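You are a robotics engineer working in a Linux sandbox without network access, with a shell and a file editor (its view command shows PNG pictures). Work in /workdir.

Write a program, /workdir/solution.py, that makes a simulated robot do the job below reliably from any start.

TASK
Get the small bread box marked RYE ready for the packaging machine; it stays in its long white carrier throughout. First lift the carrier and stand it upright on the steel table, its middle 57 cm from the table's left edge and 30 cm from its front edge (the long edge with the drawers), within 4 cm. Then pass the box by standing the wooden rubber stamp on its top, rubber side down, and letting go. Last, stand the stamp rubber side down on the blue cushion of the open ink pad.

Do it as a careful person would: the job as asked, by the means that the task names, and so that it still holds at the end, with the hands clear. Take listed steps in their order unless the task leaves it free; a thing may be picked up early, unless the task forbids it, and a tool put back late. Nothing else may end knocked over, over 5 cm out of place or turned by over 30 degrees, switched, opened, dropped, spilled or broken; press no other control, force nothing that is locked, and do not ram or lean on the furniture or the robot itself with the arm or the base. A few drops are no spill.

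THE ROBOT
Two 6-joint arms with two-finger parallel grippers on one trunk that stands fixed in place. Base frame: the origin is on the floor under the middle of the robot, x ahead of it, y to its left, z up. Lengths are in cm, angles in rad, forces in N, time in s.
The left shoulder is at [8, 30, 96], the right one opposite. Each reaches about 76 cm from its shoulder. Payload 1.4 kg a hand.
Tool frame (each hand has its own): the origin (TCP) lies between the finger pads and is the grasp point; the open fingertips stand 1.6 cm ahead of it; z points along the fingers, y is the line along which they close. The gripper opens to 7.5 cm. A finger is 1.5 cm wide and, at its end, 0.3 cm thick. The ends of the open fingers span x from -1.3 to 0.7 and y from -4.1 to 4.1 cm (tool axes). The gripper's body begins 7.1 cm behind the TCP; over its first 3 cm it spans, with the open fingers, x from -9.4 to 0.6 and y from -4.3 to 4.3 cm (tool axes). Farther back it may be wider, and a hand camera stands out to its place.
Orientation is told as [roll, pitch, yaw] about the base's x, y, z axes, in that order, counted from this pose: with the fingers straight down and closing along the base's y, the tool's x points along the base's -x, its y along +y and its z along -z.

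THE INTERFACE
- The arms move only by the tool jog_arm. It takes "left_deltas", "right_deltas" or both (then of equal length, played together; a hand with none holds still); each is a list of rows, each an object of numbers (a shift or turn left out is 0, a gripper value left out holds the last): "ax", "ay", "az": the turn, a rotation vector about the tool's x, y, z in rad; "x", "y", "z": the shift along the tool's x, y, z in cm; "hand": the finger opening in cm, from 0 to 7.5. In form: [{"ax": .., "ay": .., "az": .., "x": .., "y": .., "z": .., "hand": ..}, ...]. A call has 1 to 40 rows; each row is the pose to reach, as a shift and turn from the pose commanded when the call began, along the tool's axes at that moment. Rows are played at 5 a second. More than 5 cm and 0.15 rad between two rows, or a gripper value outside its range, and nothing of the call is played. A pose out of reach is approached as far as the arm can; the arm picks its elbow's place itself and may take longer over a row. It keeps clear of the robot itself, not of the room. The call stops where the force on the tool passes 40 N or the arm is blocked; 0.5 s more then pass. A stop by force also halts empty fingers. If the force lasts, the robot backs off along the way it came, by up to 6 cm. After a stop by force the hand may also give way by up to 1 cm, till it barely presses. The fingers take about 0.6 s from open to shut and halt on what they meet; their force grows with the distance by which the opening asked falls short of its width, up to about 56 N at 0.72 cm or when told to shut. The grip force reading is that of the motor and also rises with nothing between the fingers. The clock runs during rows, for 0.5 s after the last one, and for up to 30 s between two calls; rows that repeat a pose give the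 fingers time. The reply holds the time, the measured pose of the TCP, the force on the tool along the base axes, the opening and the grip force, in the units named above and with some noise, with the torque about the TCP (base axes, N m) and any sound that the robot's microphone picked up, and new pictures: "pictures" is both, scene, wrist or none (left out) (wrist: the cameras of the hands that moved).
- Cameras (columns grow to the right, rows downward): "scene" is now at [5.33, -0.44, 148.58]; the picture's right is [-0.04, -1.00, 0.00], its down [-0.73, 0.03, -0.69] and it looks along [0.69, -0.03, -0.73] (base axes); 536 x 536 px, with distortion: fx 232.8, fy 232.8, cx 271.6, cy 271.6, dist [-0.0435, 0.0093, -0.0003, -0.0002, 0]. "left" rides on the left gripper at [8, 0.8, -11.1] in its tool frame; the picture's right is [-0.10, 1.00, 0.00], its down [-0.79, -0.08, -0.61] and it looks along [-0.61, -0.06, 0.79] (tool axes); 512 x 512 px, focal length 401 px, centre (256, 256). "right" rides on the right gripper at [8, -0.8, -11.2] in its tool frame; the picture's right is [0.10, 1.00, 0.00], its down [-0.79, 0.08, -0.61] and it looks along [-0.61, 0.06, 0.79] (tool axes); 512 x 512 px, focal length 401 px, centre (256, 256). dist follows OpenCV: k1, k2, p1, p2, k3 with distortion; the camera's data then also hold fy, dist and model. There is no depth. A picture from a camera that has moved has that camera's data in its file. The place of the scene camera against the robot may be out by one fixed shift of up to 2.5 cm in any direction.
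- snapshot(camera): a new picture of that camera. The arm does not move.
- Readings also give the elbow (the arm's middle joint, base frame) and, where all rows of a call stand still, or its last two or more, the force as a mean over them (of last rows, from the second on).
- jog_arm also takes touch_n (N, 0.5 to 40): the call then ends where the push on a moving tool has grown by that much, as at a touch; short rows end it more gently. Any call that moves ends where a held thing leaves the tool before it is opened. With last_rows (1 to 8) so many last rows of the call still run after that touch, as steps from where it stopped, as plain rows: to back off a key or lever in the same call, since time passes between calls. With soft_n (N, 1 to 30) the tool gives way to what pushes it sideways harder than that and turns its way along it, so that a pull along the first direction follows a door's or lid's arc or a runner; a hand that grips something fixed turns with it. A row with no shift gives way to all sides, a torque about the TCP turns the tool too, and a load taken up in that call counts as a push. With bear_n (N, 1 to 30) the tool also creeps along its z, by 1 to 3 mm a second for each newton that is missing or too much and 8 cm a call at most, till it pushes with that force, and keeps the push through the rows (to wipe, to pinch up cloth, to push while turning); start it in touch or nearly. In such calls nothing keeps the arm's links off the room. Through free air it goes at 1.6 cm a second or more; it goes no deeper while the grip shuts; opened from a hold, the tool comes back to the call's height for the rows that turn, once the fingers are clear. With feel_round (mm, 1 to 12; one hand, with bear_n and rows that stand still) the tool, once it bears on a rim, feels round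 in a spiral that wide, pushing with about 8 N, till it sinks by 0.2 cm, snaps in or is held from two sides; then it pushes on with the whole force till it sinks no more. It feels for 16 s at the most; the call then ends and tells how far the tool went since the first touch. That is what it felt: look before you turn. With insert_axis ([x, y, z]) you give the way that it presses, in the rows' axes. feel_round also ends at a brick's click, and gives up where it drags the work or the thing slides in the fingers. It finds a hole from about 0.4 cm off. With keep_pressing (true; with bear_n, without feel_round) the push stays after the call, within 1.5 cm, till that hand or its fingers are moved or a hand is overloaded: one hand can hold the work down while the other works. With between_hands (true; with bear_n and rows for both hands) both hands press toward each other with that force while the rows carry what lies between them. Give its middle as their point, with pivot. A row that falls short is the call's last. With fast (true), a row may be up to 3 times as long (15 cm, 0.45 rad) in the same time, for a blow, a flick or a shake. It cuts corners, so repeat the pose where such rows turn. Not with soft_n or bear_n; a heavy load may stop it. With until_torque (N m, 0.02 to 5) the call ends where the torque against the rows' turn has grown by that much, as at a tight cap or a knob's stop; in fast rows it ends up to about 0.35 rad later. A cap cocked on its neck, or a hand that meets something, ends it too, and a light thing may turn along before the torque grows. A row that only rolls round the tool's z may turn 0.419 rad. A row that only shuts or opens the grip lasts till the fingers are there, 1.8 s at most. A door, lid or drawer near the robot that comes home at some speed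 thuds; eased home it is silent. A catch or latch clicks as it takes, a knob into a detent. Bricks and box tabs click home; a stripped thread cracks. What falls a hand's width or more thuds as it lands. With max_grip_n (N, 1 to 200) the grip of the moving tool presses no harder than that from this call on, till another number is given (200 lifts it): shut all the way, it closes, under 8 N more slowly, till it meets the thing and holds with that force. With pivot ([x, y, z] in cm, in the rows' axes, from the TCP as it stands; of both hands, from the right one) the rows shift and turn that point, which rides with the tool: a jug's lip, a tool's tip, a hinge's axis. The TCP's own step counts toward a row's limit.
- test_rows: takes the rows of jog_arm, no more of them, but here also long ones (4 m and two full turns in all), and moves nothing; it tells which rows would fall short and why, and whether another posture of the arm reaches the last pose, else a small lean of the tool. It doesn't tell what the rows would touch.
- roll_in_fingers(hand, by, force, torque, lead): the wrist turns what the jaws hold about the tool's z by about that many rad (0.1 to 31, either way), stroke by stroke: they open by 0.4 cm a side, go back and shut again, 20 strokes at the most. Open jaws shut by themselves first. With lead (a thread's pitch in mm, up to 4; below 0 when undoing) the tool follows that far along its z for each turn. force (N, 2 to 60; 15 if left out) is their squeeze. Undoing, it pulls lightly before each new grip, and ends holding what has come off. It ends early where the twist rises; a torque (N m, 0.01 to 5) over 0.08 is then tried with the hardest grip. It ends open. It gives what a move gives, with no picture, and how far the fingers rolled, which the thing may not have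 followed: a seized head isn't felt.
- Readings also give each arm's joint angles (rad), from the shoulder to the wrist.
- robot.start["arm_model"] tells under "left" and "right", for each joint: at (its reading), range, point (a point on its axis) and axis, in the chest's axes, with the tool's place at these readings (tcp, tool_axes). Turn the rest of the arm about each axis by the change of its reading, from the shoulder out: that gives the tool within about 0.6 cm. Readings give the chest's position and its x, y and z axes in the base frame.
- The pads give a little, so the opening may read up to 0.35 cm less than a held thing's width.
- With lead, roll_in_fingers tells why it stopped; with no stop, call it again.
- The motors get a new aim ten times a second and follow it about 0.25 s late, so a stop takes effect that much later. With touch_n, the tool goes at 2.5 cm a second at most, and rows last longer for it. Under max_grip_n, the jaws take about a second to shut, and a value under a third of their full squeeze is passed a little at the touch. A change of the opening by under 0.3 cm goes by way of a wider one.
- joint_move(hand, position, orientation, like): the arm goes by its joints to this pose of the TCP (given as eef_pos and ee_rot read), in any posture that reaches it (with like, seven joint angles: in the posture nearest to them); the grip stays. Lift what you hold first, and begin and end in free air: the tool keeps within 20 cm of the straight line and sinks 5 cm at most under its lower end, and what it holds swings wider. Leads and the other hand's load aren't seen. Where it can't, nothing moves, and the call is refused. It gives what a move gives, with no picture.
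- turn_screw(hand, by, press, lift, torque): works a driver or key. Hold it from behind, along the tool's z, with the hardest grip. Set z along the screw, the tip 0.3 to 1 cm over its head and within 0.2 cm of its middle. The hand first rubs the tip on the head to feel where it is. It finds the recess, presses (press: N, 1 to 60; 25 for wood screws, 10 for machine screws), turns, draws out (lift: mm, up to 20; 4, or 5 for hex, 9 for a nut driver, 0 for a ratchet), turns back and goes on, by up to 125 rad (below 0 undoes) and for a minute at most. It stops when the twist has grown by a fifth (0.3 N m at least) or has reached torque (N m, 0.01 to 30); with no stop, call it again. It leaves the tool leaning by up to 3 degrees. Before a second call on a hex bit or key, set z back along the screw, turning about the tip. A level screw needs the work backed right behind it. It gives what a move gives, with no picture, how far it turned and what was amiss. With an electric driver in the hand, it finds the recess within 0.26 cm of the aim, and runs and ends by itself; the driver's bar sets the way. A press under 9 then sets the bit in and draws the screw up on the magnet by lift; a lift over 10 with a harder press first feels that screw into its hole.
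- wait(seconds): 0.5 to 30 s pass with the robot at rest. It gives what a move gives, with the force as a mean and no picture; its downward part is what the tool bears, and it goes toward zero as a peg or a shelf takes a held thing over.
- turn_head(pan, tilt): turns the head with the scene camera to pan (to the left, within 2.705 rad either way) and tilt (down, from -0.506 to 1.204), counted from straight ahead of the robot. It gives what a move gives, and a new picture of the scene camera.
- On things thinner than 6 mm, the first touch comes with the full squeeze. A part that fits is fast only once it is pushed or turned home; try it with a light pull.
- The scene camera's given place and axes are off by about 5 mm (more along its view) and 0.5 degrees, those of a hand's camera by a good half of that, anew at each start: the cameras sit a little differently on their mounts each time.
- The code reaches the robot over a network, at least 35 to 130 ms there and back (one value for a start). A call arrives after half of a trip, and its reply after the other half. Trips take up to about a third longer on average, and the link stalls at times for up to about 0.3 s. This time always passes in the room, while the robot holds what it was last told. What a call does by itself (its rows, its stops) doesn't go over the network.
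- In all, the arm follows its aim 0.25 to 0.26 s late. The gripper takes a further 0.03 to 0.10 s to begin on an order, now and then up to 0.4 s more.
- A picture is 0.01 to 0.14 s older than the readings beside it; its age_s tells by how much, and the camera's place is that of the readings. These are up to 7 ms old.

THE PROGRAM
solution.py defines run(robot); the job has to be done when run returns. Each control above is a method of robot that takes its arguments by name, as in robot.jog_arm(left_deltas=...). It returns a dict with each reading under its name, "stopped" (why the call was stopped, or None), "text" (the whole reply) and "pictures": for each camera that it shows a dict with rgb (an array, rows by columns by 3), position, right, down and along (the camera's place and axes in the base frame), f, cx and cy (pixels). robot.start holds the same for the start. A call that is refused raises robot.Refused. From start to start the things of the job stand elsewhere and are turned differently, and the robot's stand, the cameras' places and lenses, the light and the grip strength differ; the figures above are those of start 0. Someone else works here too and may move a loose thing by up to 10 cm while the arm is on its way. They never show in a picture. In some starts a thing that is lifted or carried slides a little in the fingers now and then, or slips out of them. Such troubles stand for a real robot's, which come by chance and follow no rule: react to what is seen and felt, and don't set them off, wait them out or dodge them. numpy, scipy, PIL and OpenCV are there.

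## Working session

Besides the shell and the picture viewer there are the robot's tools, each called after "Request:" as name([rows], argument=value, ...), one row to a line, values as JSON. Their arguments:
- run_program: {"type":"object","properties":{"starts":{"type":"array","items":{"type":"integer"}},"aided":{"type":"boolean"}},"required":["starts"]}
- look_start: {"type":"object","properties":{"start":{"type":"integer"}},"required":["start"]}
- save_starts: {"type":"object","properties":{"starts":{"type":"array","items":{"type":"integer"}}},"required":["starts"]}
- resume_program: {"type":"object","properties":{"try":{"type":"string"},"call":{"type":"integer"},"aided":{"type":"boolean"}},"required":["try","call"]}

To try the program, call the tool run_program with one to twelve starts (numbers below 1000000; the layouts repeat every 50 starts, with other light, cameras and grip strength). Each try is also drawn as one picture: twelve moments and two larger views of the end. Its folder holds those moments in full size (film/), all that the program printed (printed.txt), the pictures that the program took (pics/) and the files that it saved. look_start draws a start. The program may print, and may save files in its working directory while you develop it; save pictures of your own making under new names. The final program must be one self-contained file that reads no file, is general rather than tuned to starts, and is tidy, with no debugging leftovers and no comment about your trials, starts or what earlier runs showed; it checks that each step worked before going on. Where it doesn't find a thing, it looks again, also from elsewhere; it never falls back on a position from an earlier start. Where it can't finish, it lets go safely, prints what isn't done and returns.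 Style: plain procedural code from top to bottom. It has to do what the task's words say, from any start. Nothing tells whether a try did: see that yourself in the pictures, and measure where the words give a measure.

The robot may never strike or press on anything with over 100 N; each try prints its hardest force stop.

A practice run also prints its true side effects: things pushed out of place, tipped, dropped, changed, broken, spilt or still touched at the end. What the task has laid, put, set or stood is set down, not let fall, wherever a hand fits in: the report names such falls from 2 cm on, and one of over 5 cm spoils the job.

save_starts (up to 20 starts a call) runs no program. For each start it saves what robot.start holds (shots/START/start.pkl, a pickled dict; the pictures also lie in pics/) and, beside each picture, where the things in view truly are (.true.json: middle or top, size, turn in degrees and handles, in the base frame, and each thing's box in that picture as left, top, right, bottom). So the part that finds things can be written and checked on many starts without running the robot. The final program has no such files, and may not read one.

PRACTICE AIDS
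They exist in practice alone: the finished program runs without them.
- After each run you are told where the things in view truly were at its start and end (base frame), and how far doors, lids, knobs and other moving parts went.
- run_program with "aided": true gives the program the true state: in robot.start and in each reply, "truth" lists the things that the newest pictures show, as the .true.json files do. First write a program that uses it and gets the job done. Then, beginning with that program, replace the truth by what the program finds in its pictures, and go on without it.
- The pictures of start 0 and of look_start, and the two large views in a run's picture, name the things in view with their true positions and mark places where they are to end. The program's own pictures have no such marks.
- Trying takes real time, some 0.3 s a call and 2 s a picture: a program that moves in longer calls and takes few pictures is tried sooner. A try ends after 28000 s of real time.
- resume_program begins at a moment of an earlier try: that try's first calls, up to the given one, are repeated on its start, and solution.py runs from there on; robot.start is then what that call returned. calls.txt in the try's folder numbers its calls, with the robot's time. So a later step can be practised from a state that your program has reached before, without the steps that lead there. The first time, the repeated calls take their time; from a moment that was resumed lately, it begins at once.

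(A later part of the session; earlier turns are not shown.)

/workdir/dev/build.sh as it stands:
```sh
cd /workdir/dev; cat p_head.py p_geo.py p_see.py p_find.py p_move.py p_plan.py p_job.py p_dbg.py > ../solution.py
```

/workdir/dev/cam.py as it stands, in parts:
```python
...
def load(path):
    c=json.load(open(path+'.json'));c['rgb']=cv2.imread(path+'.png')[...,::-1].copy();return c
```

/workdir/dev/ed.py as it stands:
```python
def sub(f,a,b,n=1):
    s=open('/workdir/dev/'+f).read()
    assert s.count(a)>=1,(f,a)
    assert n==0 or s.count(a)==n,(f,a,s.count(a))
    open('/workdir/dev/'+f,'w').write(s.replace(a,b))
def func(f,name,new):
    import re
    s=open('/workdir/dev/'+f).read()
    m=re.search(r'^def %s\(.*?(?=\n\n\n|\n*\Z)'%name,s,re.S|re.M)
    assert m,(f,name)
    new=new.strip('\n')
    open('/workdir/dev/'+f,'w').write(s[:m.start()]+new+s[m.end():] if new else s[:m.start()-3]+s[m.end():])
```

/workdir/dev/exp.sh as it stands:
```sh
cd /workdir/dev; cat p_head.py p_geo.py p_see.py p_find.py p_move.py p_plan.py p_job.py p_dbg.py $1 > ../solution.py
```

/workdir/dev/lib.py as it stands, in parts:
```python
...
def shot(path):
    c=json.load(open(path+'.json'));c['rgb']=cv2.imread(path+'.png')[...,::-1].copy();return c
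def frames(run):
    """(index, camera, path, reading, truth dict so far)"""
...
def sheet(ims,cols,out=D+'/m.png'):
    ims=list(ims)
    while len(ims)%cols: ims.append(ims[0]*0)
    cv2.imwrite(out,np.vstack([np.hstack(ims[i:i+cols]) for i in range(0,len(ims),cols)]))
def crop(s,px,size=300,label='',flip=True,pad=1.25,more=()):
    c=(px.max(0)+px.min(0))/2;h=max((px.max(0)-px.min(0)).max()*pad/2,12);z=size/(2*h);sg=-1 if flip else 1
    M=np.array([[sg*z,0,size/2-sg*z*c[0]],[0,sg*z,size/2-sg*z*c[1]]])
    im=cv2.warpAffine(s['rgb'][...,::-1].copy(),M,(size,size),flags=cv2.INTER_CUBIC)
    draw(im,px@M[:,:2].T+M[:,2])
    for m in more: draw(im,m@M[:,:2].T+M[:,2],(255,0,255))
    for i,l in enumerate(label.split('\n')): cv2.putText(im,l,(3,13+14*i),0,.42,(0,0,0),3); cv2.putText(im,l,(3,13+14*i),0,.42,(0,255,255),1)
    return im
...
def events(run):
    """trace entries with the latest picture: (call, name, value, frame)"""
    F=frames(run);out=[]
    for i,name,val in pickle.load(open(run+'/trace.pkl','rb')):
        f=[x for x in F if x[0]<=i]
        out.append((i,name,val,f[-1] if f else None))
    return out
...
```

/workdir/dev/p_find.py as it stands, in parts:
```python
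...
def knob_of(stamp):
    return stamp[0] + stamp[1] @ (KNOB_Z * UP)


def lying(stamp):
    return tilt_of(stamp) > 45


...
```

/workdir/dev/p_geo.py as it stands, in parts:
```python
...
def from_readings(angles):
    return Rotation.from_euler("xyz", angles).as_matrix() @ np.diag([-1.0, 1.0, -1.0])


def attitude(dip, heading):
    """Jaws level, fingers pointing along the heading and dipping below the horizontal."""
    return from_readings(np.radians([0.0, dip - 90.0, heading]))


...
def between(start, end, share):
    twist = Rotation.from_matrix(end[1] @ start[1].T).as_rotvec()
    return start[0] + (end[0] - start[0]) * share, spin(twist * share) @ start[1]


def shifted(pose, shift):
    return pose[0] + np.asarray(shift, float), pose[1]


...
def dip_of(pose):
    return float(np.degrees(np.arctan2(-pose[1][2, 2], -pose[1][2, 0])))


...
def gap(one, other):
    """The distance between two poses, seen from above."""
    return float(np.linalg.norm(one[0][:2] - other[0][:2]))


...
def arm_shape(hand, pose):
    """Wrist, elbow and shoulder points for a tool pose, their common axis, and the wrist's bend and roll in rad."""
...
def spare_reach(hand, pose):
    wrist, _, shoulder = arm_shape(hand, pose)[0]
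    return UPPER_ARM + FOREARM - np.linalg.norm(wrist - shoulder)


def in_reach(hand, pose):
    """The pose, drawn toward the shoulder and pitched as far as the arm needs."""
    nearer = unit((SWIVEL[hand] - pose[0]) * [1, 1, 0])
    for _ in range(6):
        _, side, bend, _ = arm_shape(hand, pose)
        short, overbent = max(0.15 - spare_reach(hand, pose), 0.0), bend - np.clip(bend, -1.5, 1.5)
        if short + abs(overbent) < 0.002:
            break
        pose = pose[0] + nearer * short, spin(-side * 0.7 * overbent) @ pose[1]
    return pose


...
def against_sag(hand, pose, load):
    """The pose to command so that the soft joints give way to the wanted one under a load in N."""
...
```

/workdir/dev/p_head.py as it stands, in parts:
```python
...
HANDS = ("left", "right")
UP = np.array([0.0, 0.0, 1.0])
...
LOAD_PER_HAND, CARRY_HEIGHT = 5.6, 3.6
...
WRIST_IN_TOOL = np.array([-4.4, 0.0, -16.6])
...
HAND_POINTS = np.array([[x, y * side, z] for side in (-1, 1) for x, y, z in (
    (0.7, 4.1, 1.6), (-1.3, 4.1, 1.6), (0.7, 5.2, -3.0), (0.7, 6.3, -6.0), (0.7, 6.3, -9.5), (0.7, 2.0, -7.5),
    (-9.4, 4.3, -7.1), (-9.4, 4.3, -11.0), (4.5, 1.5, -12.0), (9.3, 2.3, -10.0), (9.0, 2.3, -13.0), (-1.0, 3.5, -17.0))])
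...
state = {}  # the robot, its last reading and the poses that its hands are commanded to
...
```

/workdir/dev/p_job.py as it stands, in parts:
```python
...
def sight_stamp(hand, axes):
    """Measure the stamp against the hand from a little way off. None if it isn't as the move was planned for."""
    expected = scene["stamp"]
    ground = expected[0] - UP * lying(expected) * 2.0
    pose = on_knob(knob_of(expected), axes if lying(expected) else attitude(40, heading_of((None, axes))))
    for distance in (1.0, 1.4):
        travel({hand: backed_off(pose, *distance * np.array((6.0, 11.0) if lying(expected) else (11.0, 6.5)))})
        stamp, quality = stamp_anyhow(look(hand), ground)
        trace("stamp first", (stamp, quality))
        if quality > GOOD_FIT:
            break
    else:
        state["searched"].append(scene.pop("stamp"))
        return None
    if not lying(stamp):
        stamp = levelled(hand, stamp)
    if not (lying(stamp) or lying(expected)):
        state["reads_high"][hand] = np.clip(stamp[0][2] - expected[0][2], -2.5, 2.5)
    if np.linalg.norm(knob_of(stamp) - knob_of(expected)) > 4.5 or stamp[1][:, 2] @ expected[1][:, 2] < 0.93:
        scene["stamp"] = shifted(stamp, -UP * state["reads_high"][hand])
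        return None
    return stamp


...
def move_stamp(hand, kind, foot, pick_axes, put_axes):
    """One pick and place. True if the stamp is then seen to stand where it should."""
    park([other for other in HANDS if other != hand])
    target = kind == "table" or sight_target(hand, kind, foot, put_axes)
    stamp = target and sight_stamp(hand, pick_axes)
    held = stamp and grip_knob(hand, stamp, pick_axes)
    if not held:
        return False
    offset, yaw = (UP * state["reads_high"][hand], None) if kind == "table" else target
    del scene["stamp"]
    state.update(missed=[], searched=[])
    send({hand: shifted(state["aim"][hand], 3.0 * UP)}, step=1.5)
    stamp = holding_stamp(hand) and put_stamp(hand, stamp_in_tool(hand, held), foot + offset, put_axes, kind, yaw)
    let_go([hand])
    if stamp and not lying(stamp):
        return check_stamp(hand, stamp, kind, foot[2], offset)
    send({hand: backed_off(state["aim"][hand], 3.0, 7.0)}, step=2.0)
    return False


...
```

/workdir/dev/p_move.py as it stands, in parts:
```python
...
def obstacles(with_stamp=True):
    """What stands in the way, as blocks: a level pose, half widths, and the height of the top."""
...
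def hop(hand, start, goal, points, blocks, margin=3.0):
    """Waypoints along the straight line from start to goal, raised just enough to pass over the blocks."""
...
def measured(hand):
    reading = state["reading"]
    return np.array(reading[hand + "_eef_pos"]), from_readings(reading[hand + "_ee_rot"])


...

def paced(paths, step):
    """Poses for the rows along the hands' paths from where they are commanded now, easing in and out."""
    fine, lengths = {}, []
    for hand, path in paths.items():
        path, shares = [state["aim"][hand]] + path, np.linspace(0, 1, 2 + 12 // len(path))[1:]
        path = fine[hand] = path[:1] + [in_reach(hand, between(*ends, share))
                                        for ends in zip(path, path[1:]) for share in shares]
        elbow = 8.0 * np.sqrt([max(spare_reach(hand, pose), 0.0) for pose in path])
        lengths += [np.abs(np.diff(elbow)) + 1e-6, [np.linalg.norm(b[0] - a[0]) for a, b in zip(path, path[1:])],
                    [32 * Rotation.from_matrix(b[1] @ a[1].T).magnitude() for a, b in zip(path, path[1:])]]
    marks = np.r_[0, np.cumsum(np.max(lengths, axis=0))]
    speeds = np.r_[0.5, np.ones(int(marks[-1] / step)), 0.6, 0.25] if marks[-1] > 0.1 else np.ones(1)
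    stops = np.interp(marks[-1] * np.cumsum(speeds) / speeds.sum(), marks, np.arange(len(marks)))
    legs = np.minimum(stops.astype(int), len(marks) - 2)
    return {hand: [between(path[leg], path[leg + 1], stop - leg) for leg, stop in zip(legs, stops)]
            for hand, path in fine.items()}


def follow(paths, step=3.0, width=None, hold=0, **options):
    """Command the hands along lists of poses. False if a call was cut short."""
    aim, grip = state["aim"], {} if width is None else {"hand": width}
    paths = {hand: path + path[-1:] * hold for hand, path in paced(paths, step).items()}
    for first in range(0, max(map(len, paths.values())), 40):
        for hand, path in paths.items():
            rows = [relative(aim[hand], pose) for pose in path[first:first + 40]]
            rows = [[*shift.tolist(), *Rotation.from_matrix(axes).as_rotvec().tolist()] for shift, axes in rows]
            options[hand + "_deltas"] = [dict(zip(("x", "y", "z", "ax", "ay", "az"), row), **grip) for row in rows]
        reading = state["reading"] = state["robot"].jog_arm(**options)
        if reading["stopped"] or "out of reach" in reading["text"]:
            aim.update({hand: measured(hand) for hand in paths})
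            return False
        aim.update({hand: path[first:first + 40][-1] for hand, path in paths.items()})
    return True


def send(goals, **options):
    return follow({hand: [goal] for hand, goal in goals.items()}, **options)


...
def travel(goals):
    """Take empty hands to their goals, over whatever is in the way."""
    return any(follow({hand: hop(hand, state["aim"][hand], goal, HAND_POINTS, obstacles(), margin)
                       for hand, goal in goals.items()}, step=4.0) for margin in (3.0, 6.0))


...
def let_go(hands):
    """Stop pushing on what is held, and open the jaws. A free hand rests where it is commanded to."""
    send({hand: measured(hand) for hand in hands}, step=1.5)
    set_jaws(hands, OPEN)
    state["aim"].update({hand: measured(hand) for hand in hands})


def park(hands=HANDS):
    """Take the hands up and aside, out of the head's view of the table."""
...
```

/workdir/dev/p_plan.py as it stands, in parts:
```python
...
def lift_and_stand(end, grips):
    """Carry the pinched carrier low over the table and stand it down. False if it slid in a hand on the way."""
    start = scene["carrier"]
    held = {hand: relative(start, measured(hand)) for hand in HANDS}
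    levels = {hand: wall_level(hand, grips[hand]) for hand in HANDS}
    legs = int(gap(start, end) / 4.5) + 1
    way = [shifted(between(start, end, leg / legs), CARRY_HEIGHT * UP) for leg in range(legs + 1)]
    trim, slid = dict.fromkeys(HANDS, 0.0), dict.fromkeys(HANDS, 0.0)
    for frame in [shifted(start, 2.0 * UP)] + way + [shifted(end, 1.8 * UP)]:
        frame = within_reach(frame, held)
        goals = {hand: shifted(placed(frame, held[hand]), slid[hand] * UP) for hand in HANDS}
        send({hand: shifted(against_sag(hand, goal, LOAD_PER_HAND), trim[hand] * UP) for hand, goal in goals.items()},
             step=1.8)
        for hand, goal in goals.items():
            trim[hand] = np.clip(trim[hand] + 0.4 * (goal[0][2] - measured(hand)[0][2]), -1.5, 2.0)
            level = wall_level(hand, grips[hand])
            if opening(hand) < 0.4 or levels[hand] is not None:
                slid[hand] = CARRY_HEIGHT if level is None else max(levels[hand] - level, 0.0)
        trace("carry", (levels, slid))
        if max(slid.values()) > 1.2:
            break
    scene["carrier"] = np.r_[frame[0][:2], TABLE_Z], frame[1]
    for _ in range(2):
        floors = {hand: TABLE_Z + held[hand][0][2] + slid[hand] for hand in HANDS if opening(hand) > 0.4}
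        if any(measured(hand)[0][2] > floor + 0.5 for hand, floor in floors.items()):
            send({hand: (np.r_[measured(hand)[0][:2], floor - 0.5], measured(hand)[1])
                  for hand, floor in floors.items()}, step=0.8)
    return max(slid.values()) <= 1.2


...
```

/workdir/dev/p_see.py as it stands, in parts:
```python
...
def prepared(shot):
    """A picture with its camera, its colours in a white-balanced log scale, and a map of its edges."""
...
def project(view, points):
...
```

```bash
cd /workdir/dev; python3 - <<'E'
from lib import *
L=pickle.load(open('../runs/014_start18/log.pkl','rb'))
M=L[0][1]['arm_model']['right']
print(M.keys() if isinstance(M,dict) else M)
print(M)
for i in (49,51,55,58,60,63,64,67,68,69,70,71,72,74,76,89):
    r=L[i][1]
    if 'right_eef_pos' not in r: continue
    T=[t for t in r.get('truth',[]) if t['name']=='rubber stamp']
    m=(np.array(r['right_eef_pos']),from_readings(r['right_ee_rot']))
    print(i,r['right_eef_pos'],'%.0f'%dip_of(m),r['right_joint angles'],r['right_elbow'],r['right_force'],T and T[0]['centre'],'spare %.1f'%spare_reach('right',m),r['clock'])
print(L[60][1]['text'][-400:])
E
```

```text
dict_keys(['at', 'range', 'point', 'axis', 'slides', 'tcp', 'tool_axes'])
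{'at': [-0.00454, 0.13596, 0.0, 2.06263, 0.92607, 1.56469, -0.00436], 'range': [[-2.58309, 3.01942], [-1.53589, 2.05949], [0.0, 0.0], [0.03491, 3.05433], [-1.53589, 1.53589], [0.03491, 3.10669], [-2.05949, 2.05949]], 'point': [[6.0, -30.0, -4.09], [8.0, -30.01, 0.0], [8.0, -30.01, 0.0], [11.58, -30.02, 26.16], [34.93, -30.13, 16.62], [39.01, -30.15, 9.29], [35.12, -30.11, 5.69]], 'axis': [[0.0, 0.0, 1.0], [0.0046, 1.0, 0.0], [0.0, 0.0, 0.0], [0.0046, 1.0, 0.0], [0.0046, 1.0, 0.0], [-0.9998, 0.0046, -0.017], [0.017, 0.0061, -0.9998]], 'slides': [False, False, False, False, False, False, False], 'tcp': [30.94, -30.03, -7.48], 'tool_axes': [[-0.9999, 0.0003, -0.017], [0.0002, 1.0, 0.0061], [0.017, 0.0061, -0.9998]]}
49 [56.96, -12.89, 102.38] 40 [0.363, 0.443, 0.0, 1.306, 0.538, 1.73, 0.124] [18.49, -25.3, 119.8] [-7.4, -2.6, -3.1] [47.0, 24.4, 89.9] spare 7.1 84.8
51 [37.94, 18.57, 98.25] 38 [1.089, 0.679, 0.0, 1.112, 0.534, 2.016, 0.36] [14.61, -13.51, 116.49] [-3.8, -10.5, -2.9] [47.0, 24.4, 89.9] spare 4.7 88.0
55 [47.19, 26.45, 95.2] 16 [1.051, 1.035, 0.0, 0.906, -0.054, 2.087, 0.148] [18.28, -8.6, 109.49] [-5.4, -8.2, -0.4] [47.0, 24.4, 89.9] spare 2.8 94.2
58 [47.1, 26.28, 96.53] 17 [1.049, 1.031, 0.0, 0.836, 0.049, 2.077, 0.145] [18.32, -8.6, 109.58] [2.1, 3.7, 0.0] [46.9, 24.1, 91.3] spare 2.2 98.7
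60 [71.33, -8.87, 113.62] 11 [0.353, 0.99, 0.0, 0.318, 0.464, 1.747, 0.04] [28.62, -21.71, 110.5] [-6.8, -2.4, 1.1] [69.0, -9.9, 101.6] spare 0.0 105.7
63 [71.84, -8.61, 110.08] 14 [0.354, 0.953, 0.0, 0.501, 0.361, 1.749, 0.033] [28.1, -21.79, 111.31] [14.2, 3.4, 2.7] [70.2, -9.5, 105.2] spare 0.4 108.9
64 [71.98, -8.88, 109.59] 13 [0.349, 0.911, 0.0, 0.613, 0.278, 1.744, 0.033] [27.51, -22.2, 112.19] [9.2, 4.2, 3.4] [70.7, -9.5, 104.2] spare 0.8 110.6
67 [71.8, -9.04, 106.81] 13 [0.347, 0.846, 0.0, 0.85, 0.099, 1.742, 0.033] [26.51, -22.61, 113.51] [13.8, 5.6, 2.4] [70.9, -9.6, 101.6] spare 2.4 115.1
68 [71.92, -9.01, 106.86] 11 [0.347, 0.833, 0.0, 0.894, 0.045, 1.742, 0.033] [26.21, -22.7, 113.79] [14.2, 6.3, 3.6] [71.1, -9.6, 101.6] spare 2.7 116.5
69 [72.14, -8.72, 110.06] 7 [0.351, 0.817, 0.0, 0.873, -0.003, 1.744, 0.017] [25.91, -22.7, 114.1] [-2.4, -1.0, -3.4] [71.8, -9.5, 104.6] spare 2.5 118.2
70 [72.18, -8.71, 110.36] 6 [0.353, 0.817, 0.0, 0.871, -0.012, 1.752, 0.019] [25.91, -22.7, 114.1] [0.2, 0.4, -2.5] [72.0, -8.9, 101.4] spare 2.5 120.0
71 [67.31, -9.54, 111.93] 5 [0.37, 0.565, 0.0, 1.232, -0.131, 1.766, 0.019] [21.0, -24.09, 118.3] [11.1, 3.1, 3.0] [72.0, -8.9, 101.4] spare 6.2 121.8
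72 [63.32, -10.36, 113.04] 28 [0.372, 0.778, 0.0, 0.464, 0.833, 1.747, 0.094] [25.1, -22.51, 114.8] [-9.9, -3.6, -5.6] [72.0, -8.9, 101.4] spare 0.3 124.9
74 [28.05, -48.23, 111.07] 32 [-0.867, -0.55, 0.0, 1.976, 0.757, 1.203, -0.237] [-1.59, -20.99, 118.5] [2.8, -0.6, 3.0] [72.0, -8.9, 101.4] spare 18.2 130.1
76 [60.16, -11.97, 111.65] 37 [0.354, 0.733, 0.0, 0.489, 0.998, 1.717, 0.119] [24.42, -23.19, 115.6] [-0.4, 0.4, 0.0] [72.0, -8.9, 101.4] spare 0.4 139.5
89 [60.13, -12.0, 112.52] 36 [0.356, 0.74, 0.0, 0.45, 1.012, 1.721, 0.12] [24.6, -23.1, 115.51] [-1.5, 0.2, -1.3] [72.0, -8.9, 101.4] spare 0.3 207.4
_ft_torque: [0.02, -0.04, -0.04]
right_gripper_width: 2.73
right_gripper_force: 43.2
right_joint angles: [0.353, 0.99, 0.0, 0.318, 0.464, 1.747, 0.04]
right_elbow: [28.62, -21.71, 110.5]
right joints allow a turn about the tool's z of: [1.92, 0.0]
chest position: [-0.0, 0.01, 95.99]
chest axes: [[1.0, 0.0, 0.0001], [0.0, 1.0, 0.0], [-0.0001, 0.0, 1.0]]
head pan, tilt: [0.08, 0.869]
stops so far: 2
```

```bash
cd /workdir/dev; cat > t_err.py <<'E'
from lib import *
rows=[]
for d in sorted(glob.glob('../runs/0*_start*')):
    if not os.path.exists(d+'/log.pkl'): continue
    L=pickle.load(open(d+'/log.pkl','rb'))
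    for i,x in enumerate(L[:-1]):
        r=x[1]
        if x[0]!='jog_arm': continue
        T=[t for t in r.get('truth',[]) if t['name']=='rubber stamp']
        for h in HANDS:
            if T and 2.3<r[h+'_gripper_width']<3.5 and r[h+'_joint angles'][3]<0.66:
                aim=L[i+1][3][h] if len(L[i+1])>3 else None
                print(d[8:],i,h[0],'q',np.round(r[h+'_joint angles'],2)[[1,3,4]],'read-true',(np.array(r[h+'_eef_pos'])-T[0]['centre']-[0,0,2.2]).round(1),'read-aim',aim and (np.array(r[h+'_eef_pos'])-aim[0]).round(1))
E
python3 t_err.py | sed 's/  */ /g'; grep -l blocked ../runs/*/log.txt
```

```text
008_start3 35 r q [1.08 0.52 0.56] read-true [-1.1 0.8 0. ] read-aim [-0.1 0.1 0.8]
008_start3 49 r q [0.88 0.61 0.7 ] read-true [ 0.1 0.4 -0.5] read-aim [ 0.1 0.1 -0.6]
008_start3 50 r q [0.9 0.42 0.86] read-true [0.7 0.7 1.9] read-aim [-0.1 0.1 0.1]
008_start4 59 r q [1.06 0.56 0.55] read-true [ 0.4 -0.4 -0. ] read-aim [-0.4 0. 0.9]
009_start3 37 r q [1.08 0.58 0.4 ] read-true [0.2 1.9 2.3] read-aim [-0.1 -0. 0.3]
010_start1 36 r q [1.13 0.36 0.25] read-true [1.7 0.3 1.5] read-aim [0. 0. 0.]
010_start1 38 r q [1.15 0.31 0.26] read-true [1.8 0.3 1.6] read-aim [0. 0. 0.]
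010_start1 39 r q [1.17 0.32 0.24] read-true [1.8 0.2 1.5] read-aim [-0.1 0.3 -0.2]
010_start1 40 r q [1.12 0.46 0.12] read-true [1.5 0.2 1.6] read-aim [0.2 0.3 0. ]
010_start1 41 r q [1.08 0.58 0.04] read-true [1.4 0.1 1.6] read-aim [0.2 0.4 1. ]
010_start1 42 r q [1.07 0.59 0.03] read-true [1.4 0.2 1.6] read-aim [-0. 0.1 0.1]
010_start1 61 r q [1.21 0.29 0.24] read-true [1.5 0.3 1.1] read-aim [-0.1 -0. -0.6]
010_start1 62 r q [1.2 0.31 0.23] read-true [1.4 0.3 1.1] read-aim [0. 0. 0.]
010_start1 64 r q [1.22 0.27 0.27] read-true [1.5 0.5 0.4] read-aim [ 20.7 -25.5 8.4]
010_start1 66 r q [1.09 0.53 0.12] read-true [1.1 0.4 1.2] read-aim [ 20.7 -25.4 9.7]
010_start1 76 r q [1.23 0.3 0.17] read-true [0.4 0.4 0.5] read-aim [ 11.6 -17.8 5.1]
010_start6 36 l q [1.02 0.34 0.57] read-true [ 1. -0.8 3.4] read-aim [0. 0.2 0.6]
010_start6 38 l q [1. 0.49 0.53] read-true [ 0.7 -0.6 -0.2] read-aim [ 0.1 0.3 -3. ]
010_start6 39 l q [0.96 0.57 0.44] read-true [ 0.8 -0.7 1.1] read-aim [ 0.3 0.2 -1. ]
010_start6 56 l q [0.94 0.52 0.5 ] read-true [ 0.4 -0.4 0.9] read-aim [-0.2 0.1 0.1]
011_start1 37 r q [1.12 0.43 0.07] read-true [1.6 0.1 3. ] read-aim [-0.2 -0. 1.1]
011_start1 39 r q [1.14 0.41 0.09] read-true [1.7 0.1 1.9] read-aim [ 0.1 0.1 -0.6]
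011_start1 40 r q [1.14 0.42 0.08] read-true [1.7 0. 1.8] read-aim [-0.2 -0.1 0.4]
011_start1 41 r q [1.17 0.41 0.06] read-true [1.7 0. 1.8] read-aim [-0.1 -0.1 0.6]
011_start1 42 r q [1.19 0.39 0.05] read-true [1.7 0.2 1.8] read-aim [-0.1 -0.1 1.1]
011_start1 43 r q [1.2 0.41 0. ] read-true [1.6 0.1 1.8] read-aim [-0.1 -0.1 2. ]
011_start1 44 r q [1.22 0.35 0.03] read-true [1.6 0. 2. ] read-aim [ 0.1 -0. 0.3]
011_start9 80 r q [0.83 0.63 0.58] read-true [ 0.9 0.4 -0.2] read-aim [-0. -0.3 -0.3]
012_start14 2 r q [0.81 0.5 1.47] read-true [1.7 0.8 0.2] read-aim [0. 0. 0.]
012_start14 4 r q [0.81 0.48 1.47] read-true [1.7 0.7 0.2] read-aim [0.3 0.2 0.6]
012_start14 6 r q [0.81 0.49 1.47] read-true [1.8 0.7 0.3] read-aim [0.2 0.1 0.1]
012_start14 8 r q [0.81 0.49 1.47] read-true [1.8 0.6 0.3] read-aim [0.2 0.1 0.1]
012_start14 10 r q [0.81 0.49 1.47] read-true [1.8 0.6 0.3] read-aim [0.2 0.1 0.1]
012_start14 12 r q [0.81 0.48 1.47] read-true [1.6 0.6 0.2] read-aim [0.3 0.2 0.6]
012_start14 14 r q [0.8 0.49 1.47] read-true [1.7 0.6 0.2] read-aim [0.2 0. 0.5]
012_start14 16 r q [0.8 0.52 1.48] read-true [1.7 0.7 0.1] read-aim [-0.2 -0.3 -0.2]
013_start14 2 r q [0.95 0.42 1.44] read-true [1.9 0.8 0.2] read-aim [ 1.3 1.3 -0.4]
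013_start14 4 r q [0.93 0.44 1.44] read-true [2. 0.7 0.1] read-aim [1.1 1. 0.4]
013_start14 6 r q [0.92 0.44 1.44] read-true [1.9 0.8 0.1] read-aim [1. 1. 0.4]
013_start14 7 r q [0.93 0.41 1.44] read-true [ 26.3 -18.4 94.5] read-aim [1.4 1.3 1. ]
014_start1 56 r q [1.12 0.44 0.08] read-true [1.3 0.3 1.5] read-aim [-0.2 0.1 0.2]
014_start1 59 r q [1.13 0.44 0.08] read-true [1.4 0.4 1.5] read-aim [-0.2 -0.1 0.1]
014_start1 60 r q [1.15 0.45 0.05] read-true [1.3 0.4 1.5] read-aim [-0.1 0. -0. ]
014_start1 61 r q [ 1.13 0.54 -0.05] read-true [1.2 0.3 1.6] read-aim [0.1 0.1 0.5]
014_start1 62 r q [ 1.13 0.52 -0.03] read-true [1.2 0.3 1.5] read-aim [-0.1 -0. 0.1]
014_start1 78 r q [1.15 0.42 0.09] read-true [1. 0.1 2.2] read-aim [ 0.1 0. -1. ]
014_start1 79 r q [1.08 0.46 0.13] read-true [0.9 0.2 2.4] read-aim [ 0.2 0.1 -2.2]
014_start16 90 r q [0.87 0.63 0.47] read-true [0.5 0. 0.7] read-aim [-0.2 0. 0.1]
014_start18 60 r q [0.99 0.32 0.46] read-true [2.3 1. 9.8] read-aim [-0.2 0.3 5.5]
014_start18 63 r q [0.95 0.5 0.36] read-true [1.6 0.9 2.7] read-aim [0.1 0.5 2.8]
014_start18 64 r q [0.91 0.61 0.28] read-true [1.3 0.6 3.2] read-aim [0.3 0.5 3.3]
../runs/011_start1/log.txt
../runs/014_start18/log.txt
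```

```bash
cd /workdir/dev; python3 - <<'E'
from lib import *
ims=[]
for run,idx in (('../runs/014_start18',62),('../runs/014_start17',None),('../runs/014_start1',None)):
    if idx is None: idx=[e[0] for e in events(run) if e[1]=='target now'][0]
    f=[x for x in frames(run) if x[0]==idx][0];s=shot(f[2]);v=prepared(s);r=f[3]
    m=(np.array(r['right_eef_pos']),from_readings(r['right_ee_rot']));j=arm_shape('right',m)[0]
    P=np.array([m[0],m[0]+m[1]@WRIST_IN_TOOL,*j[:2],r['right_elbow']])
    ims.append(crop(s,project(v,P),size=420,flip=False,pad=1.7,label=run[-8:]+str(r['right_joint angles'][3])))
sheet(ims,3)
E
```

```text
(no output)
```

View /workdir/dev/m.png

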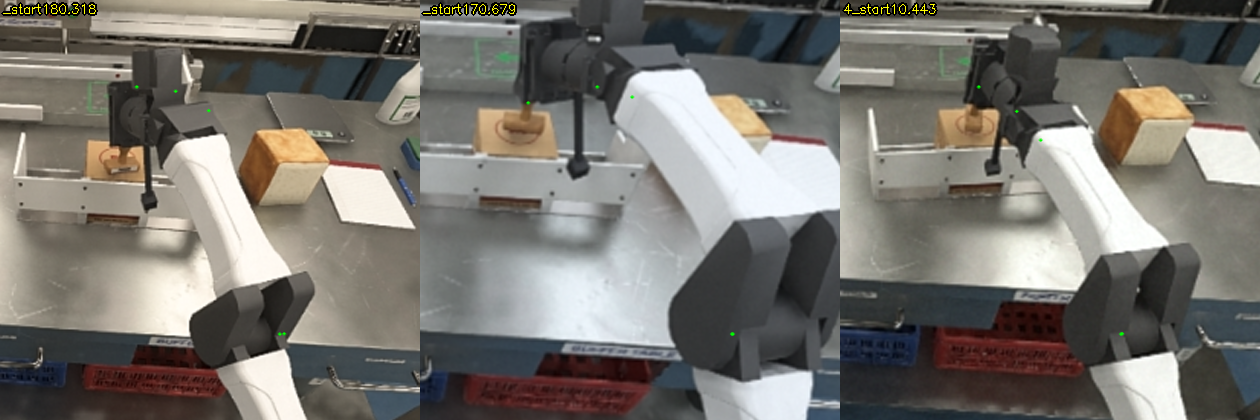

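```bash
cd /workdir/dev; cat x1.py | head -30; cat > x2.py <<'E'
def do_job(undone):
    h='right'
    def note(tag):
        r=state['reading'];T=[t for t in r.get('truth',[]) if t['name']=='rubber stamp'];m=measured(h)
        print(tag,'q',np.round(r[h+'_joint angles'],2)[[1,3,4]],'sp %.1f'%spare_reach(h,m),'r-t',T and (m[0]-T[0]['centre']-[0,0,2.2]).round(1),'r-a',(m[0]-state['aim'][h][0]).round(1),r['stopped'] or '')
    send({h:(np.array([47.,10,112]),attitude(20,20))})
    for dip,z in ((10,111),(25,111),(38,111),(25,120)):
        for want in (6,2,1.2,0.7,0.3,1.2,4):
            p=(np.array([40.,-10,z]),attitude(dip,15))
            while spare_reach(h,p)>want: p=shifted(p,[0.05,0,0])
            send({h:p},step=2.0);note('d%d z%d %.1f'%(dip,z,want))
def set_down_and_let_go(): pass
def park(): pass
E
bash exp.sh x2.py
```

```text
def do_job():
    h='right'
    def st(tag):
        r=state['robot'].snapshot(camera=h)
        t=[x for x in r['truth'] if x['name']=='rubber stamp']
        print(tag,'w',opening(h),'F',state['reading'][h+'_gripper_force'],[(x['centre'],x['tilt']) for x in t])
    st('start')
    p=measured(h);hd=heading_of(p)
    send({h:(p[0]+[2,-8,3],attitude(70,hd))},step=2)
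    st('tilted')
    for w in (2.9,3.0,3.05,3.1,3.15,3.2,3.25):
        set_jaws([h],w);st(w)
        set_jaws([h],0.0,max_grip_n=30)
        if opening(h)<1: break
    st('end')
def park(hands=HANDS): pass
```

Request:
resume_program(try="runs/014_start18", call=58, aided=true)

```text
start 18: the program ran to its end; ended at 150 s after 29 calls; force stops 0; side effects: stamp is still touched; picture: runs/015_start18/film.png
truly, at the start (base frame, cm): walled loaf carrier middle [54.5, -13.9, 92.9], turned 0.0 degrees; buffer table top [80.0, -24.0, 86.0], turned -90.0 degrees; rubber stamp middle [47.0, 24.4, 89.9], turned -53.0 degrees; small rye bread box middle [55.0, -13.8, 92.0], turned -90.0 degrees; ink pad top [63.0, 31.8, 87.4], turned -93.0 degrees; ink pad middle [66.6, 31.6, 86.8], turned -93.0 degrees; tool drawer middle [57.5, 11.0, 74.3], slid to 0.0 (shut 0.0, open 36.0); supply drawer middle [57.5, -59.0, 74.3], slid to 0.0 (shut 0.0, open 36.0)
truly, at the end (base frame, cm): walled loaf carrier middle [71.2, -9.6, 92.9], turned 0.0 degrees; buffer table top [80.0, -24.0, 86.0], turned -90.0 degrees; rubber stamp middle [50.6, -11.4, 115.3], turned -69.0 degrees; small rye bread box middle [71.7, -9.5, 92.0], turned -91.0 degrees; ink pad top [63.0, 31.8, 87.4], turned -93.0 degrees
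truly, parts that move: tool drawer slides from 0 (shut) to 360 (open) mm: 0 at the start, 0 to 0 on the way, 0 at the end; supply drawer slides from 0 (shut) to 360 (open) mm: 0 at the start, 0 to 0 on the way, 0 at the end; feed pusher slides from 0 (shut) to 1280 (open) mm: 0 at the start, 0 to 0 on the way, 0 at the end
d10 z111 6.0 q [ 0.54  1.22 -0.01] sp 6.1 r-t [0.5 0.5 2.8] r-a [-0.4 -0.1  0.5] 
d10 z111 2.0 q [0.78 0.81 0.14] sp 2.0 r-t [0.6 0.5 3. ] r-a [-0.3  0.   0.8] 
d10 z111 1.2 q [0.86 0.67 0.2 ] sp 1.1 r-t [0.9 0.5 3.1] r-a [-0.3  0.   1.1] 
d10 z111 0.7 q [0.91 0.58 0.25] sp 0.7 r-t [1.1 0.6 3.3] r-a [-0.3  0.1  0.5] 
d10 z111 0.3 q [0.96 0.47 0.3 ] sp 0.3 r-t [1.8 0.8 5.6] r-a [-0.4  0.1  1. ] 
d10 z111 1.2 q [0.9  0.66 0.23] sp 1.1 r-t [ 0.9  0.6 -1.5] r-a [ 0.   0.  -1.5] 
d10 z111 4.0 q [0.68 1.03 0.06] sp 3.9 r-t [0.3 0.7 1. ] r-a [ 0.1 -0.1 -0.7] 
d25 z111 6.0 q [0.4  1.22 0.38] sp 6.0 r-t [1.4 1.1 2.1] r-a [ 0.2 -0.1 -0.2] 
d25 z111 2.0 q [0.64 0.82 0.53] sp 2.2 r-t [1.6 0.8 2.1] r-a [-0.4  0.   0.8] 
d25 z111 1.2 q [0.73 0.68 0.59] sp 1.2 r-t [1.7 0.9 2.2] r-a [-0.2 -0.   0.9] 
d25 z111 0.7 q [0.78 0.58 0.63] sp 0.7 r-t [2.  0.9 2.4] r-a [-0.2  0.   0.8] 
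d25 z111 0.3 q [0.83 0.49 0.67] sp 0.4 r-t [2.3 1.1 2.7] r-a [-0.3  0.1  0.7] 
d25 z111 1.2 q [0.75 0.65 0.61] sp 1.1 r-t [1.6 1.1 0.7] r-a [-0.  -0.  -0.1] 
d25 z111 4.0 q [0.53 1.03 0.47] sp 4.0 r-t [1.6 1.2 2.1] r-a [-0.  -0.2 -0.6] 
d38 z111 6.0 q [0.28 1.21 0.74] sp 5.9 r-t [2.  1.4 1.1] r-a [ 0.4  0.  -0.1] 
d38 z111 2.0 q [0.53 0.83 0.86] sp 2.2 r-t [2.2 1.1 1.2] r-a [-0.4 -0.   0.7] 
d38 z111 1.2 q [0.61 0.71 0.9 ] sp 1.4 r-t [2.3 1.1 1.3] r-a [-0.3 -0.   0.7] 
d38 z111 0.7 q [0.66 0.62 0.94] sp 0.9 r-t [2.4 1.1 1.3] r-a [-0.3 -0.1  0.6] 
d38 z111 0.3 q [0.72 0.51 0.99] sp 0.4 r-t [2.6 1.2 1.5] r-a [-0.3 -0.   0.5] 
d38 z111 1.2 q [0.64 0.66 0.94] sp 1.1 r-t [2.2 1.4 0.9] r-a [-0.1 -0.1  0.3] 
d38 z111 4.0 q [0.41 1.04 0.8 ] sp 4.1 r-t [2.2 1.5 1. ] r-a [ 0.  -0.2 -0.7] 
d25 z120 6.0 q [0.11 1.22 0.72] sp 6.0 r-t [1.5 1.2 1.9] r-a [ 0.1 -0.1 -0.5] 
d25 z120 2.0 q [0.4  0.8  0.79] sp 2.0 r-t [1.5 0.8 2. ] r-a [-0.2 -0.2  0.6] 
d25 z120 1.2 q [0.5  0.66 0.84] sp 1.1 r-t [1.6 0.8 2.1] r-a [-0.2 -0.1  0.7] 
d25 z120 0.7 q [0.55 0.57 0.88] sp 0.6 r-t [1.7 0.8 2.2] r-a [-0.2 -0.1  0.7] 
d25 z120 0.3 q [0.6  0.48 0.92] sp 0.4 r-t [1.8 0.9 2.4] r-a [-0.4 -0.2  0.8] 
d25 z120 1.2 q [0.52 0.64 0.87] sp 1.0 r-t [1.6 1.1 1.8] r-a [ 0.1 -0.3 -0. ] 
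d25 z120 4.0 q [0.26 1.02 0.75] sp 3.9 r-t [1.5 1.1 2. ] r-a [ 0.1 -0.3 -0.5] 
Not done: standing the carrier in its place; passing the box; standing the stamp on the ink pad
```

```bash
cd /workdir/dev; cat > x2.py <<'E'
def do_job(undone):
    h='right'
    def note(tag):
        r=state['reading'];T=[t for t in r.get('truth',[]) if t['name']=='rubber stamp'];m=measured(h)
        print(tag,'q',np.round(r[h+'_joint angles'],2)[[1,3,4]],'sp %.1f'%spare_reach(h,m),'r-t',T and (m[0]-T[0]['centre']-[0,0,2.2]).round(1),'r-a',(m[0]-state['aim'][h][0]).round(1),r['stopped'] or '')
    send({h:(np.array([47.,10,112]),attitude(20,20))})
    for dip,z,wants in ((10,115,(4,0.16,2)),(28,115,(4,0.16,2))):
        for want in wants:
            p=(np.array([40.,-10,z]),attitude(dip,15))
            while spare_reach(h,p)>want: p=shifted(p,[0.02,0,0])
            send({h:p},step=2.0);note('d%d z%d %.1f'%(dip,z,want))
            if want<4:
                for s in (0.5,1,2,4):
                    state['reading']=state['robot'].wait(seconds=s);note('   wait %.1f'%s)
def set_down_and_let_go(): pass
def park(): pass
E
bash exp.sh x2.py
```

```text
(no output)
```

Request:
resume_program(try="runs/014_start18", call=58, aided=true)

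```text
start 18: the program ran to its end; ended at 156 s after 23 calls; force stops 0; side effects: stamp is still touched; picture: runs/016_start18/film.png
truly, at the start (base frame, cm): walled loaf carrier middle [54.5, -13.9, 92.9], turned 0.0 degrees; buffer table top [80.0, -24.0, 86.0], turned -90.0 degrees; rubber stamp middle [47.0, 24.4, 89.9], turned -53.0 degrees; small rye bread box middle [55.0, -13.8, 92.0], turned -90.0 degrees; ink pad top [63.0, 31.8, 87.4], turned -93.0 degrees; ink pad middle [66.6, 31.6, 86.8], turned -93.0 degrees; tool drawer middle [57.5, 11.0, 74.3], slid to 0.0 (shut 0.0, open 36.0); supply drawer middle [57.5, -59.0, 74.3], slid to 0.0 (shut 0.0, open 36.0)
truly, at the end (base frame, cm): walled loaf carrier middle [71.2, -9.6, 92.9], turned 0.0 degrees; buffer table top [80.0, -24.0, 86.0], turned -90.0 degrees; rubber stamp middle [57.5, -11.5, 110.7], turned -70.0 degrees; small rye bread box middle [71.7, -9.5, 92.0], turned -91.0 degrees; ink pad top [63.0, 31.8, 87.4], turned -93.0 degrees; tool drawer middle [57.5, 11.0, 74.3], slid to 0.0 (shut 0.0, open 36.0); bread block middle [80.0, -45.0, 91.9]
truly, parts that move: tool drawer slides from 0 (shut) to 360 (open) mm: 0 at the start, 0 to 0 on the way, 0 at the end; supply drawer slides from 0 (shut) to 360 (open) mm: 0 at the start, 0 to 0 on the way, 0 at the end
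d10 z115 4.0 q [0.55 1.05 0.15] sp 4.1 r-t [0.5 0.5 2.8] r-a [-0.5 -0.1  0.5] 
d10 z115 0.2 q [0.87 0.46 0.37] sp 0.3 r-t [1.3 0.6 9.6] r-a [-0.5 -0.1  2.1] 
   wait 0.5 q [0.9  0.44 0.39] sp 0.3 r-t [1.6 0.8 6.5] r-a [-0.3 -0.   0.7] 
   wait 1.0 q [0.9  0.49 0.39] sp 0.4 r-t [1.8 0.8 3.5] r-a [-0.2  0.  -1.5] 
   wait 2.0 q [0.9  0.49 0.39] sp 0.4 r-t [1.8 0.8 3.5] r-a [-0.2  0.  -1.5] 
   wait 4.0 q [0.9  0.49 0.4 ] sp 0.4 r-t [1.8 0.8 3.6] r-a [-0.2  0.  -1.5] 
d10 z115 2.0 q [0.74 0.77 0.27] sp 1.7 r-t [ 0.5  0.8 -2.9] r-a [ 0.4 -0.2 -1.3] 
   wait 0.5 q [0.74 0.77 0.26] sp 1.8 r-t [0.7 0.8 1.7] r-a [ 0.4 -0.2 -1.2] 
   wait 1.0 q [0.74 0.78 0.26] sp 1.8 r-t [0.7 0.9 3.1] r-a [ 0.4 -0.2 -1.6] 
   wait 2.0 q [0.74 0.78 0.26] sp 1.8 r-t [0.8 0.8 3. ] r-a [ 0.4 -0.2 -1.6] 
   wait 4.0 q [0.73 0.79 0.26] sp 1.9 r-t [0.8 0.8 3.1] r-a [ 0.2 -0.2 -1.1] 
d28 z115 4.0 q [0.39 1.04 0.64] sp 4.0 r-t [1.6 1.2 1.9] r-a [ 0.3 -0.2 -0.2] 
d28 z115 0.2 q [0.72 0.46 0.86] sp 0.3 r-t [2.5 1.2 5.8] r-a [-0.4 -0.   0.9] 
   wait 0.5 q [0.74 0.44 0.88] sp 0.2 r-t [2.5 1.1 3.4] r-a [-0.3 -0.   0.7] 
   wait 1.0 q [0.74 0.43 0.88] sp 0.2 r-t [2.5 1.1 2.6] r-a [-0.3 -0.   1. ] 
   wait 2.0 q [0.74 0.42 0.88] sp 0.2 r-t [2.5 1.2 2.6] r-a [-0.3 -0.   1. ] 
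   wait 4.0 q [0.74 0.42 0.88] sp 0.2 r-t [2.5 1.2 2.6] r-a [-0.3 -0.   1. ] 
d28 z115 2.0 q [0.53 0.8  0.73] sp 2.0 r-t [ 1.3  1.  -2. ] r-a [-0.1 -0.3  0. ] 
   wait 0.5 q [0.53 0.8  0.73] sp 2.0 r-t [1.7 1.2 1.9] r-a [-0.1 -0.3  0.1] 
   wait 1.0 q [0.53 0.81 0.73] sp 2.0 r-t [1.8 1.2 1.9] r-a [-0.1 -0.3 -0.2] 
   wait 2.0 q [0.53 0.81 0.73] sp 2.0 r-t [1.8 1.2 1.9] r-a [-0.1 -0.3 -0.2] 
   wait 4.0 q [0.53 0.81 0.73] sp 2.0 r-t [1.8 1.2 1.9] r-a [-0.1 -0.3 -0.2] 
Not done: standing the carrier in its place; passing the box; standing the stamp on the ink pad
```

```bash
cd /workdir/dev; grep -B3 blocked ../runs/011_start1/log.txt | cut -c1-150; python3 - <<'E'
from lib import *
for d in sorted(glob.glob('../runs/01[14]_start*')):
    L=pickle.load(open(d+'/log.pkl','rb'));o=[]
    for i,x in enumerate(L[:-1]):
        r=x[1]
        if x[0]=='jog_arm' and r['left_gripper_width']<1.3 and r['right_gripper_width']<1.3:
            e=[]
            for h in HANDS:
                m=(np.array(r[h+'_eef_pos']),from_readings(r[h+'_ee_rot']));a=L[i+1][3][h]
                e+=[np.linalg.norm(a[0]-m[0]),np.degrees(Rotation.from_matrix(a[1]@m[1].T).magnitude())]
            o.append(e)
    if o: print(d[8:],np.max(o,0).round(1))
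E
sed -n 17,38p ../runs/014_start18/calls.txt | cut -c1-200
```

```text
>> carry None
#18 l [72.0, 4.7, 98.8] dip 15 hd 8 q 0.56 Fz -1 w 0.78 t 36
#18 r [80.0, -32.2, 99.1] dip 11 hd 9 q 0.58 Fz -1 w 0.78 t 36
   TEXT stopped in row 2 (right hand): the arm was blocked; the commanded pose is now the measured one
011_start1 [ 6.6 10.5  7.8 12. ]
011_start10 [ 5.5  9.8  5.8 10.1]
011_start11 [ 4.1  6.8  6.5 11.9]
011_start13 [ 6.2 12.   6.6 11.6]
011_start14 [ 6.3 10.7  6.3 10.7]
011_start15 [ 5.5  9.7  5.8 10.1]
011_start7 [ 6.1 10.   6.9 11.3]
011_start8 [5.4 9.  5.5 9.8]
011_start9 [ 7.1 10.5  7.3 11.2]
014_start1 [ 6.6 11.5  7.5 12.4]
014_start12 [5.5 9.6 5.8 9.8]
014_start16 [ 6.4 10.7  6.  10.6]
014_start17 [ 6.4 10.9  6.3 10.8]
014_start18 [ 6.4 10.5  6.6 11.1]
014_start9 [ 5.4  9.1  6.  10.2]
17 30.5 s snapshot
18 32.7 s jog_arm
19 32.8 s snapshot
20 33.0 s snapshot
21 34.5 s jog_arm
22 34.6 s snapshot
23 34.7 s snapshot
24 36.3 s jog_arm
25 36.4 s snapshot
26 36.6 s snapshot
27 38.7 s jog_arm
28 38.8 s snapshot
29 38.9 s snapshot
30 41.6 s jog_arm
31 41.7 s snapshot
32 41.8 s snapshot
33 43.4 s jog_arm
34 43.5 s snapshot
35 43.6 s snapshot
36 45.5 s jog_arm
37 45.6 s snapshot
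38 45.7 s snapshot
```

```bash
cd /workdir/dev; cat > e4.py <<'E'
from ed import *
sub('p_geo.py','def in_reach(hand, pose):','def in_reach(hand, pose, spare=0.15):')
sub('p_geo.py','max(0.15 - spare_reach(hand, pose), 0.0)','max(spare - spare_reach(hand, pose), 0.0)')
func('p_move.py','paced','''def paced(paths, step):
    """Poses for the rows along the hands' paths from where they are commanded now, easing in and out.

    An arm that is nearly stretched strays from its readings unless it goes slowly.
    """
    fine, lengths = {}, []
    for hand, path in paths.items():
        path, shares = [state["aim"][hand]] + path, np.linspace(0, 1, 2 + 24 // len(path))[1:]
        path = fine[hand] = path[:1] + [in_reach(hand, between(*ends, share))
                                        for ends in zip(path, path[1:]) for share in shares]
        root = np.sqrt([max(spare_reach(hand, pose), 0.1) + 0.05 for pose in path])
        lengths += [np.abs(np.diff(8.0 * root - 9.0 * step / root)) + 1e-6,
                    [np.linalg.norm(b[0] - a[0]) for a, b in zip(path, path[1:])],
                    [32 * Rotation.from_matrix(b[1] @ a[1].T).magnitude() for a, b in zip(path, path[1:])]]
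    marks = np.r_[0, np.cumsum(np.max(lengths, axis=0))]
    speeds = np.r_[0.5, np.ones(int(marks[-1] / step)), 0.6, 0.25] if marks[-1] > 0.1 else np.ones(1)
    stops = np.interp(marks[-1] * np.cumsum(speeds) / speeds.sum(), marks, np.arange(len(marks)))
    legs = np.minimum(stops.astype(int), len(marks) - 2)
    return {hand: [between(path[leg], path[leg + 1], stop - leg) for leg, stop in zip(legs, stops)]
            for hand, path in fine.items()}
''')
sub('p_move.py','''            aim.update({hand: measured(hand) for hand in paths})
''','''            aim.update({hand: measured(hand) for hand in paths})
            state["adrift"].update(paths)
''')
sub('p_move.py','''    return any(follow({hand: hop(hand, state["aim"][hand], goal, HAND_POINTS, obstacles(), margin)
''','''    goals = {hand: in_reach(hand, goal, 1.2) for hand, goal in goals.items()}
    return any(follow({hand: hop(hand, state["aim"][hand], goal, HAND_POINTS, obstacles(), margin)
''')
sub('p_move.py','''    state["aim"].update({hand: measured(hand) for hand in hands})


def park''','''    state["aim"].update({hand: measured(hand) for hand in state["adrift"].intersection(hands)})


def park''')
func('p_move.py','park','''def park(hands=HANDS):
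    """Take the hands up and aside, out of the head's view of the table.

    After a call that was cut short the commanded pose is known only roughly; a move by the joints sets it anew.
    """
    goals = {hand: (np.array([28.0, 48.0 * side, 110.0]), attitude(35, 25 * side))
             for hand, side in zip(HANDS, (1, -1)) if hand in hands}
    away = {hand: goal for hand, goal in goals.items() if np.linalg.norm(goal[0] - measured(hand)[0]) > 4}
    if away and not travel(away):
        return
    for hand in sorted(state["adrift"].intersection(hands)):
        angles = Rotation.from_matrix(goals[hand][1] @ from_readings(np.zeros(3))).as_euler("xyz")
        state["reading"] = state["robot"].joint_move(hand=hand, position=goals[hand][0].tolist(),
                                                     orientation=angles.tolist(),
                                                     like=list(state["reading"][hand + "_joint angles"]))
        state["aim"][hand] = goals[hand]
        state["adrift"].remove(hand)
''')
sub('p_job.py','missed=[], searched=[])\n    state["aim"]','adrift=set(HANDS), missed=[], searched=[])\n    state["aim"]')
sub('p_plan.py','''        send({hand: shifted(against_sag(hand, goal, LOAD_PER_HAND), trim[hand] * UP) for hand, goal in goals.items()},
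             step=1.8)
''','''        aims = {hand: shifted(against_sag(hand, goal, LOAD_PER_HAND), trim[hand] * UP) for hand, goal in goals.items()}
        if not send(aims, step=1.8):
            break
''')
sub('p_job.py','-2.5, 2.5)','-2.5, 3.5)')
sub('p_job.py','ground = expected[0] - UP * lying(expected) * 2.0','ground = expected[0] + UP * (state["reads_high"][hand] - 2.0 * lying(expected))')
sub('p_job.py','''    if np.linalg.norm(knob_of(stamp) - knob_of(expected)) > 4.5 or''','''    if gap((knob_of(stamp),), (knob_of(expected),)) > 4.5 or''')
E
python3 e4.py; bash build.sh
```

```text
(no output)
```

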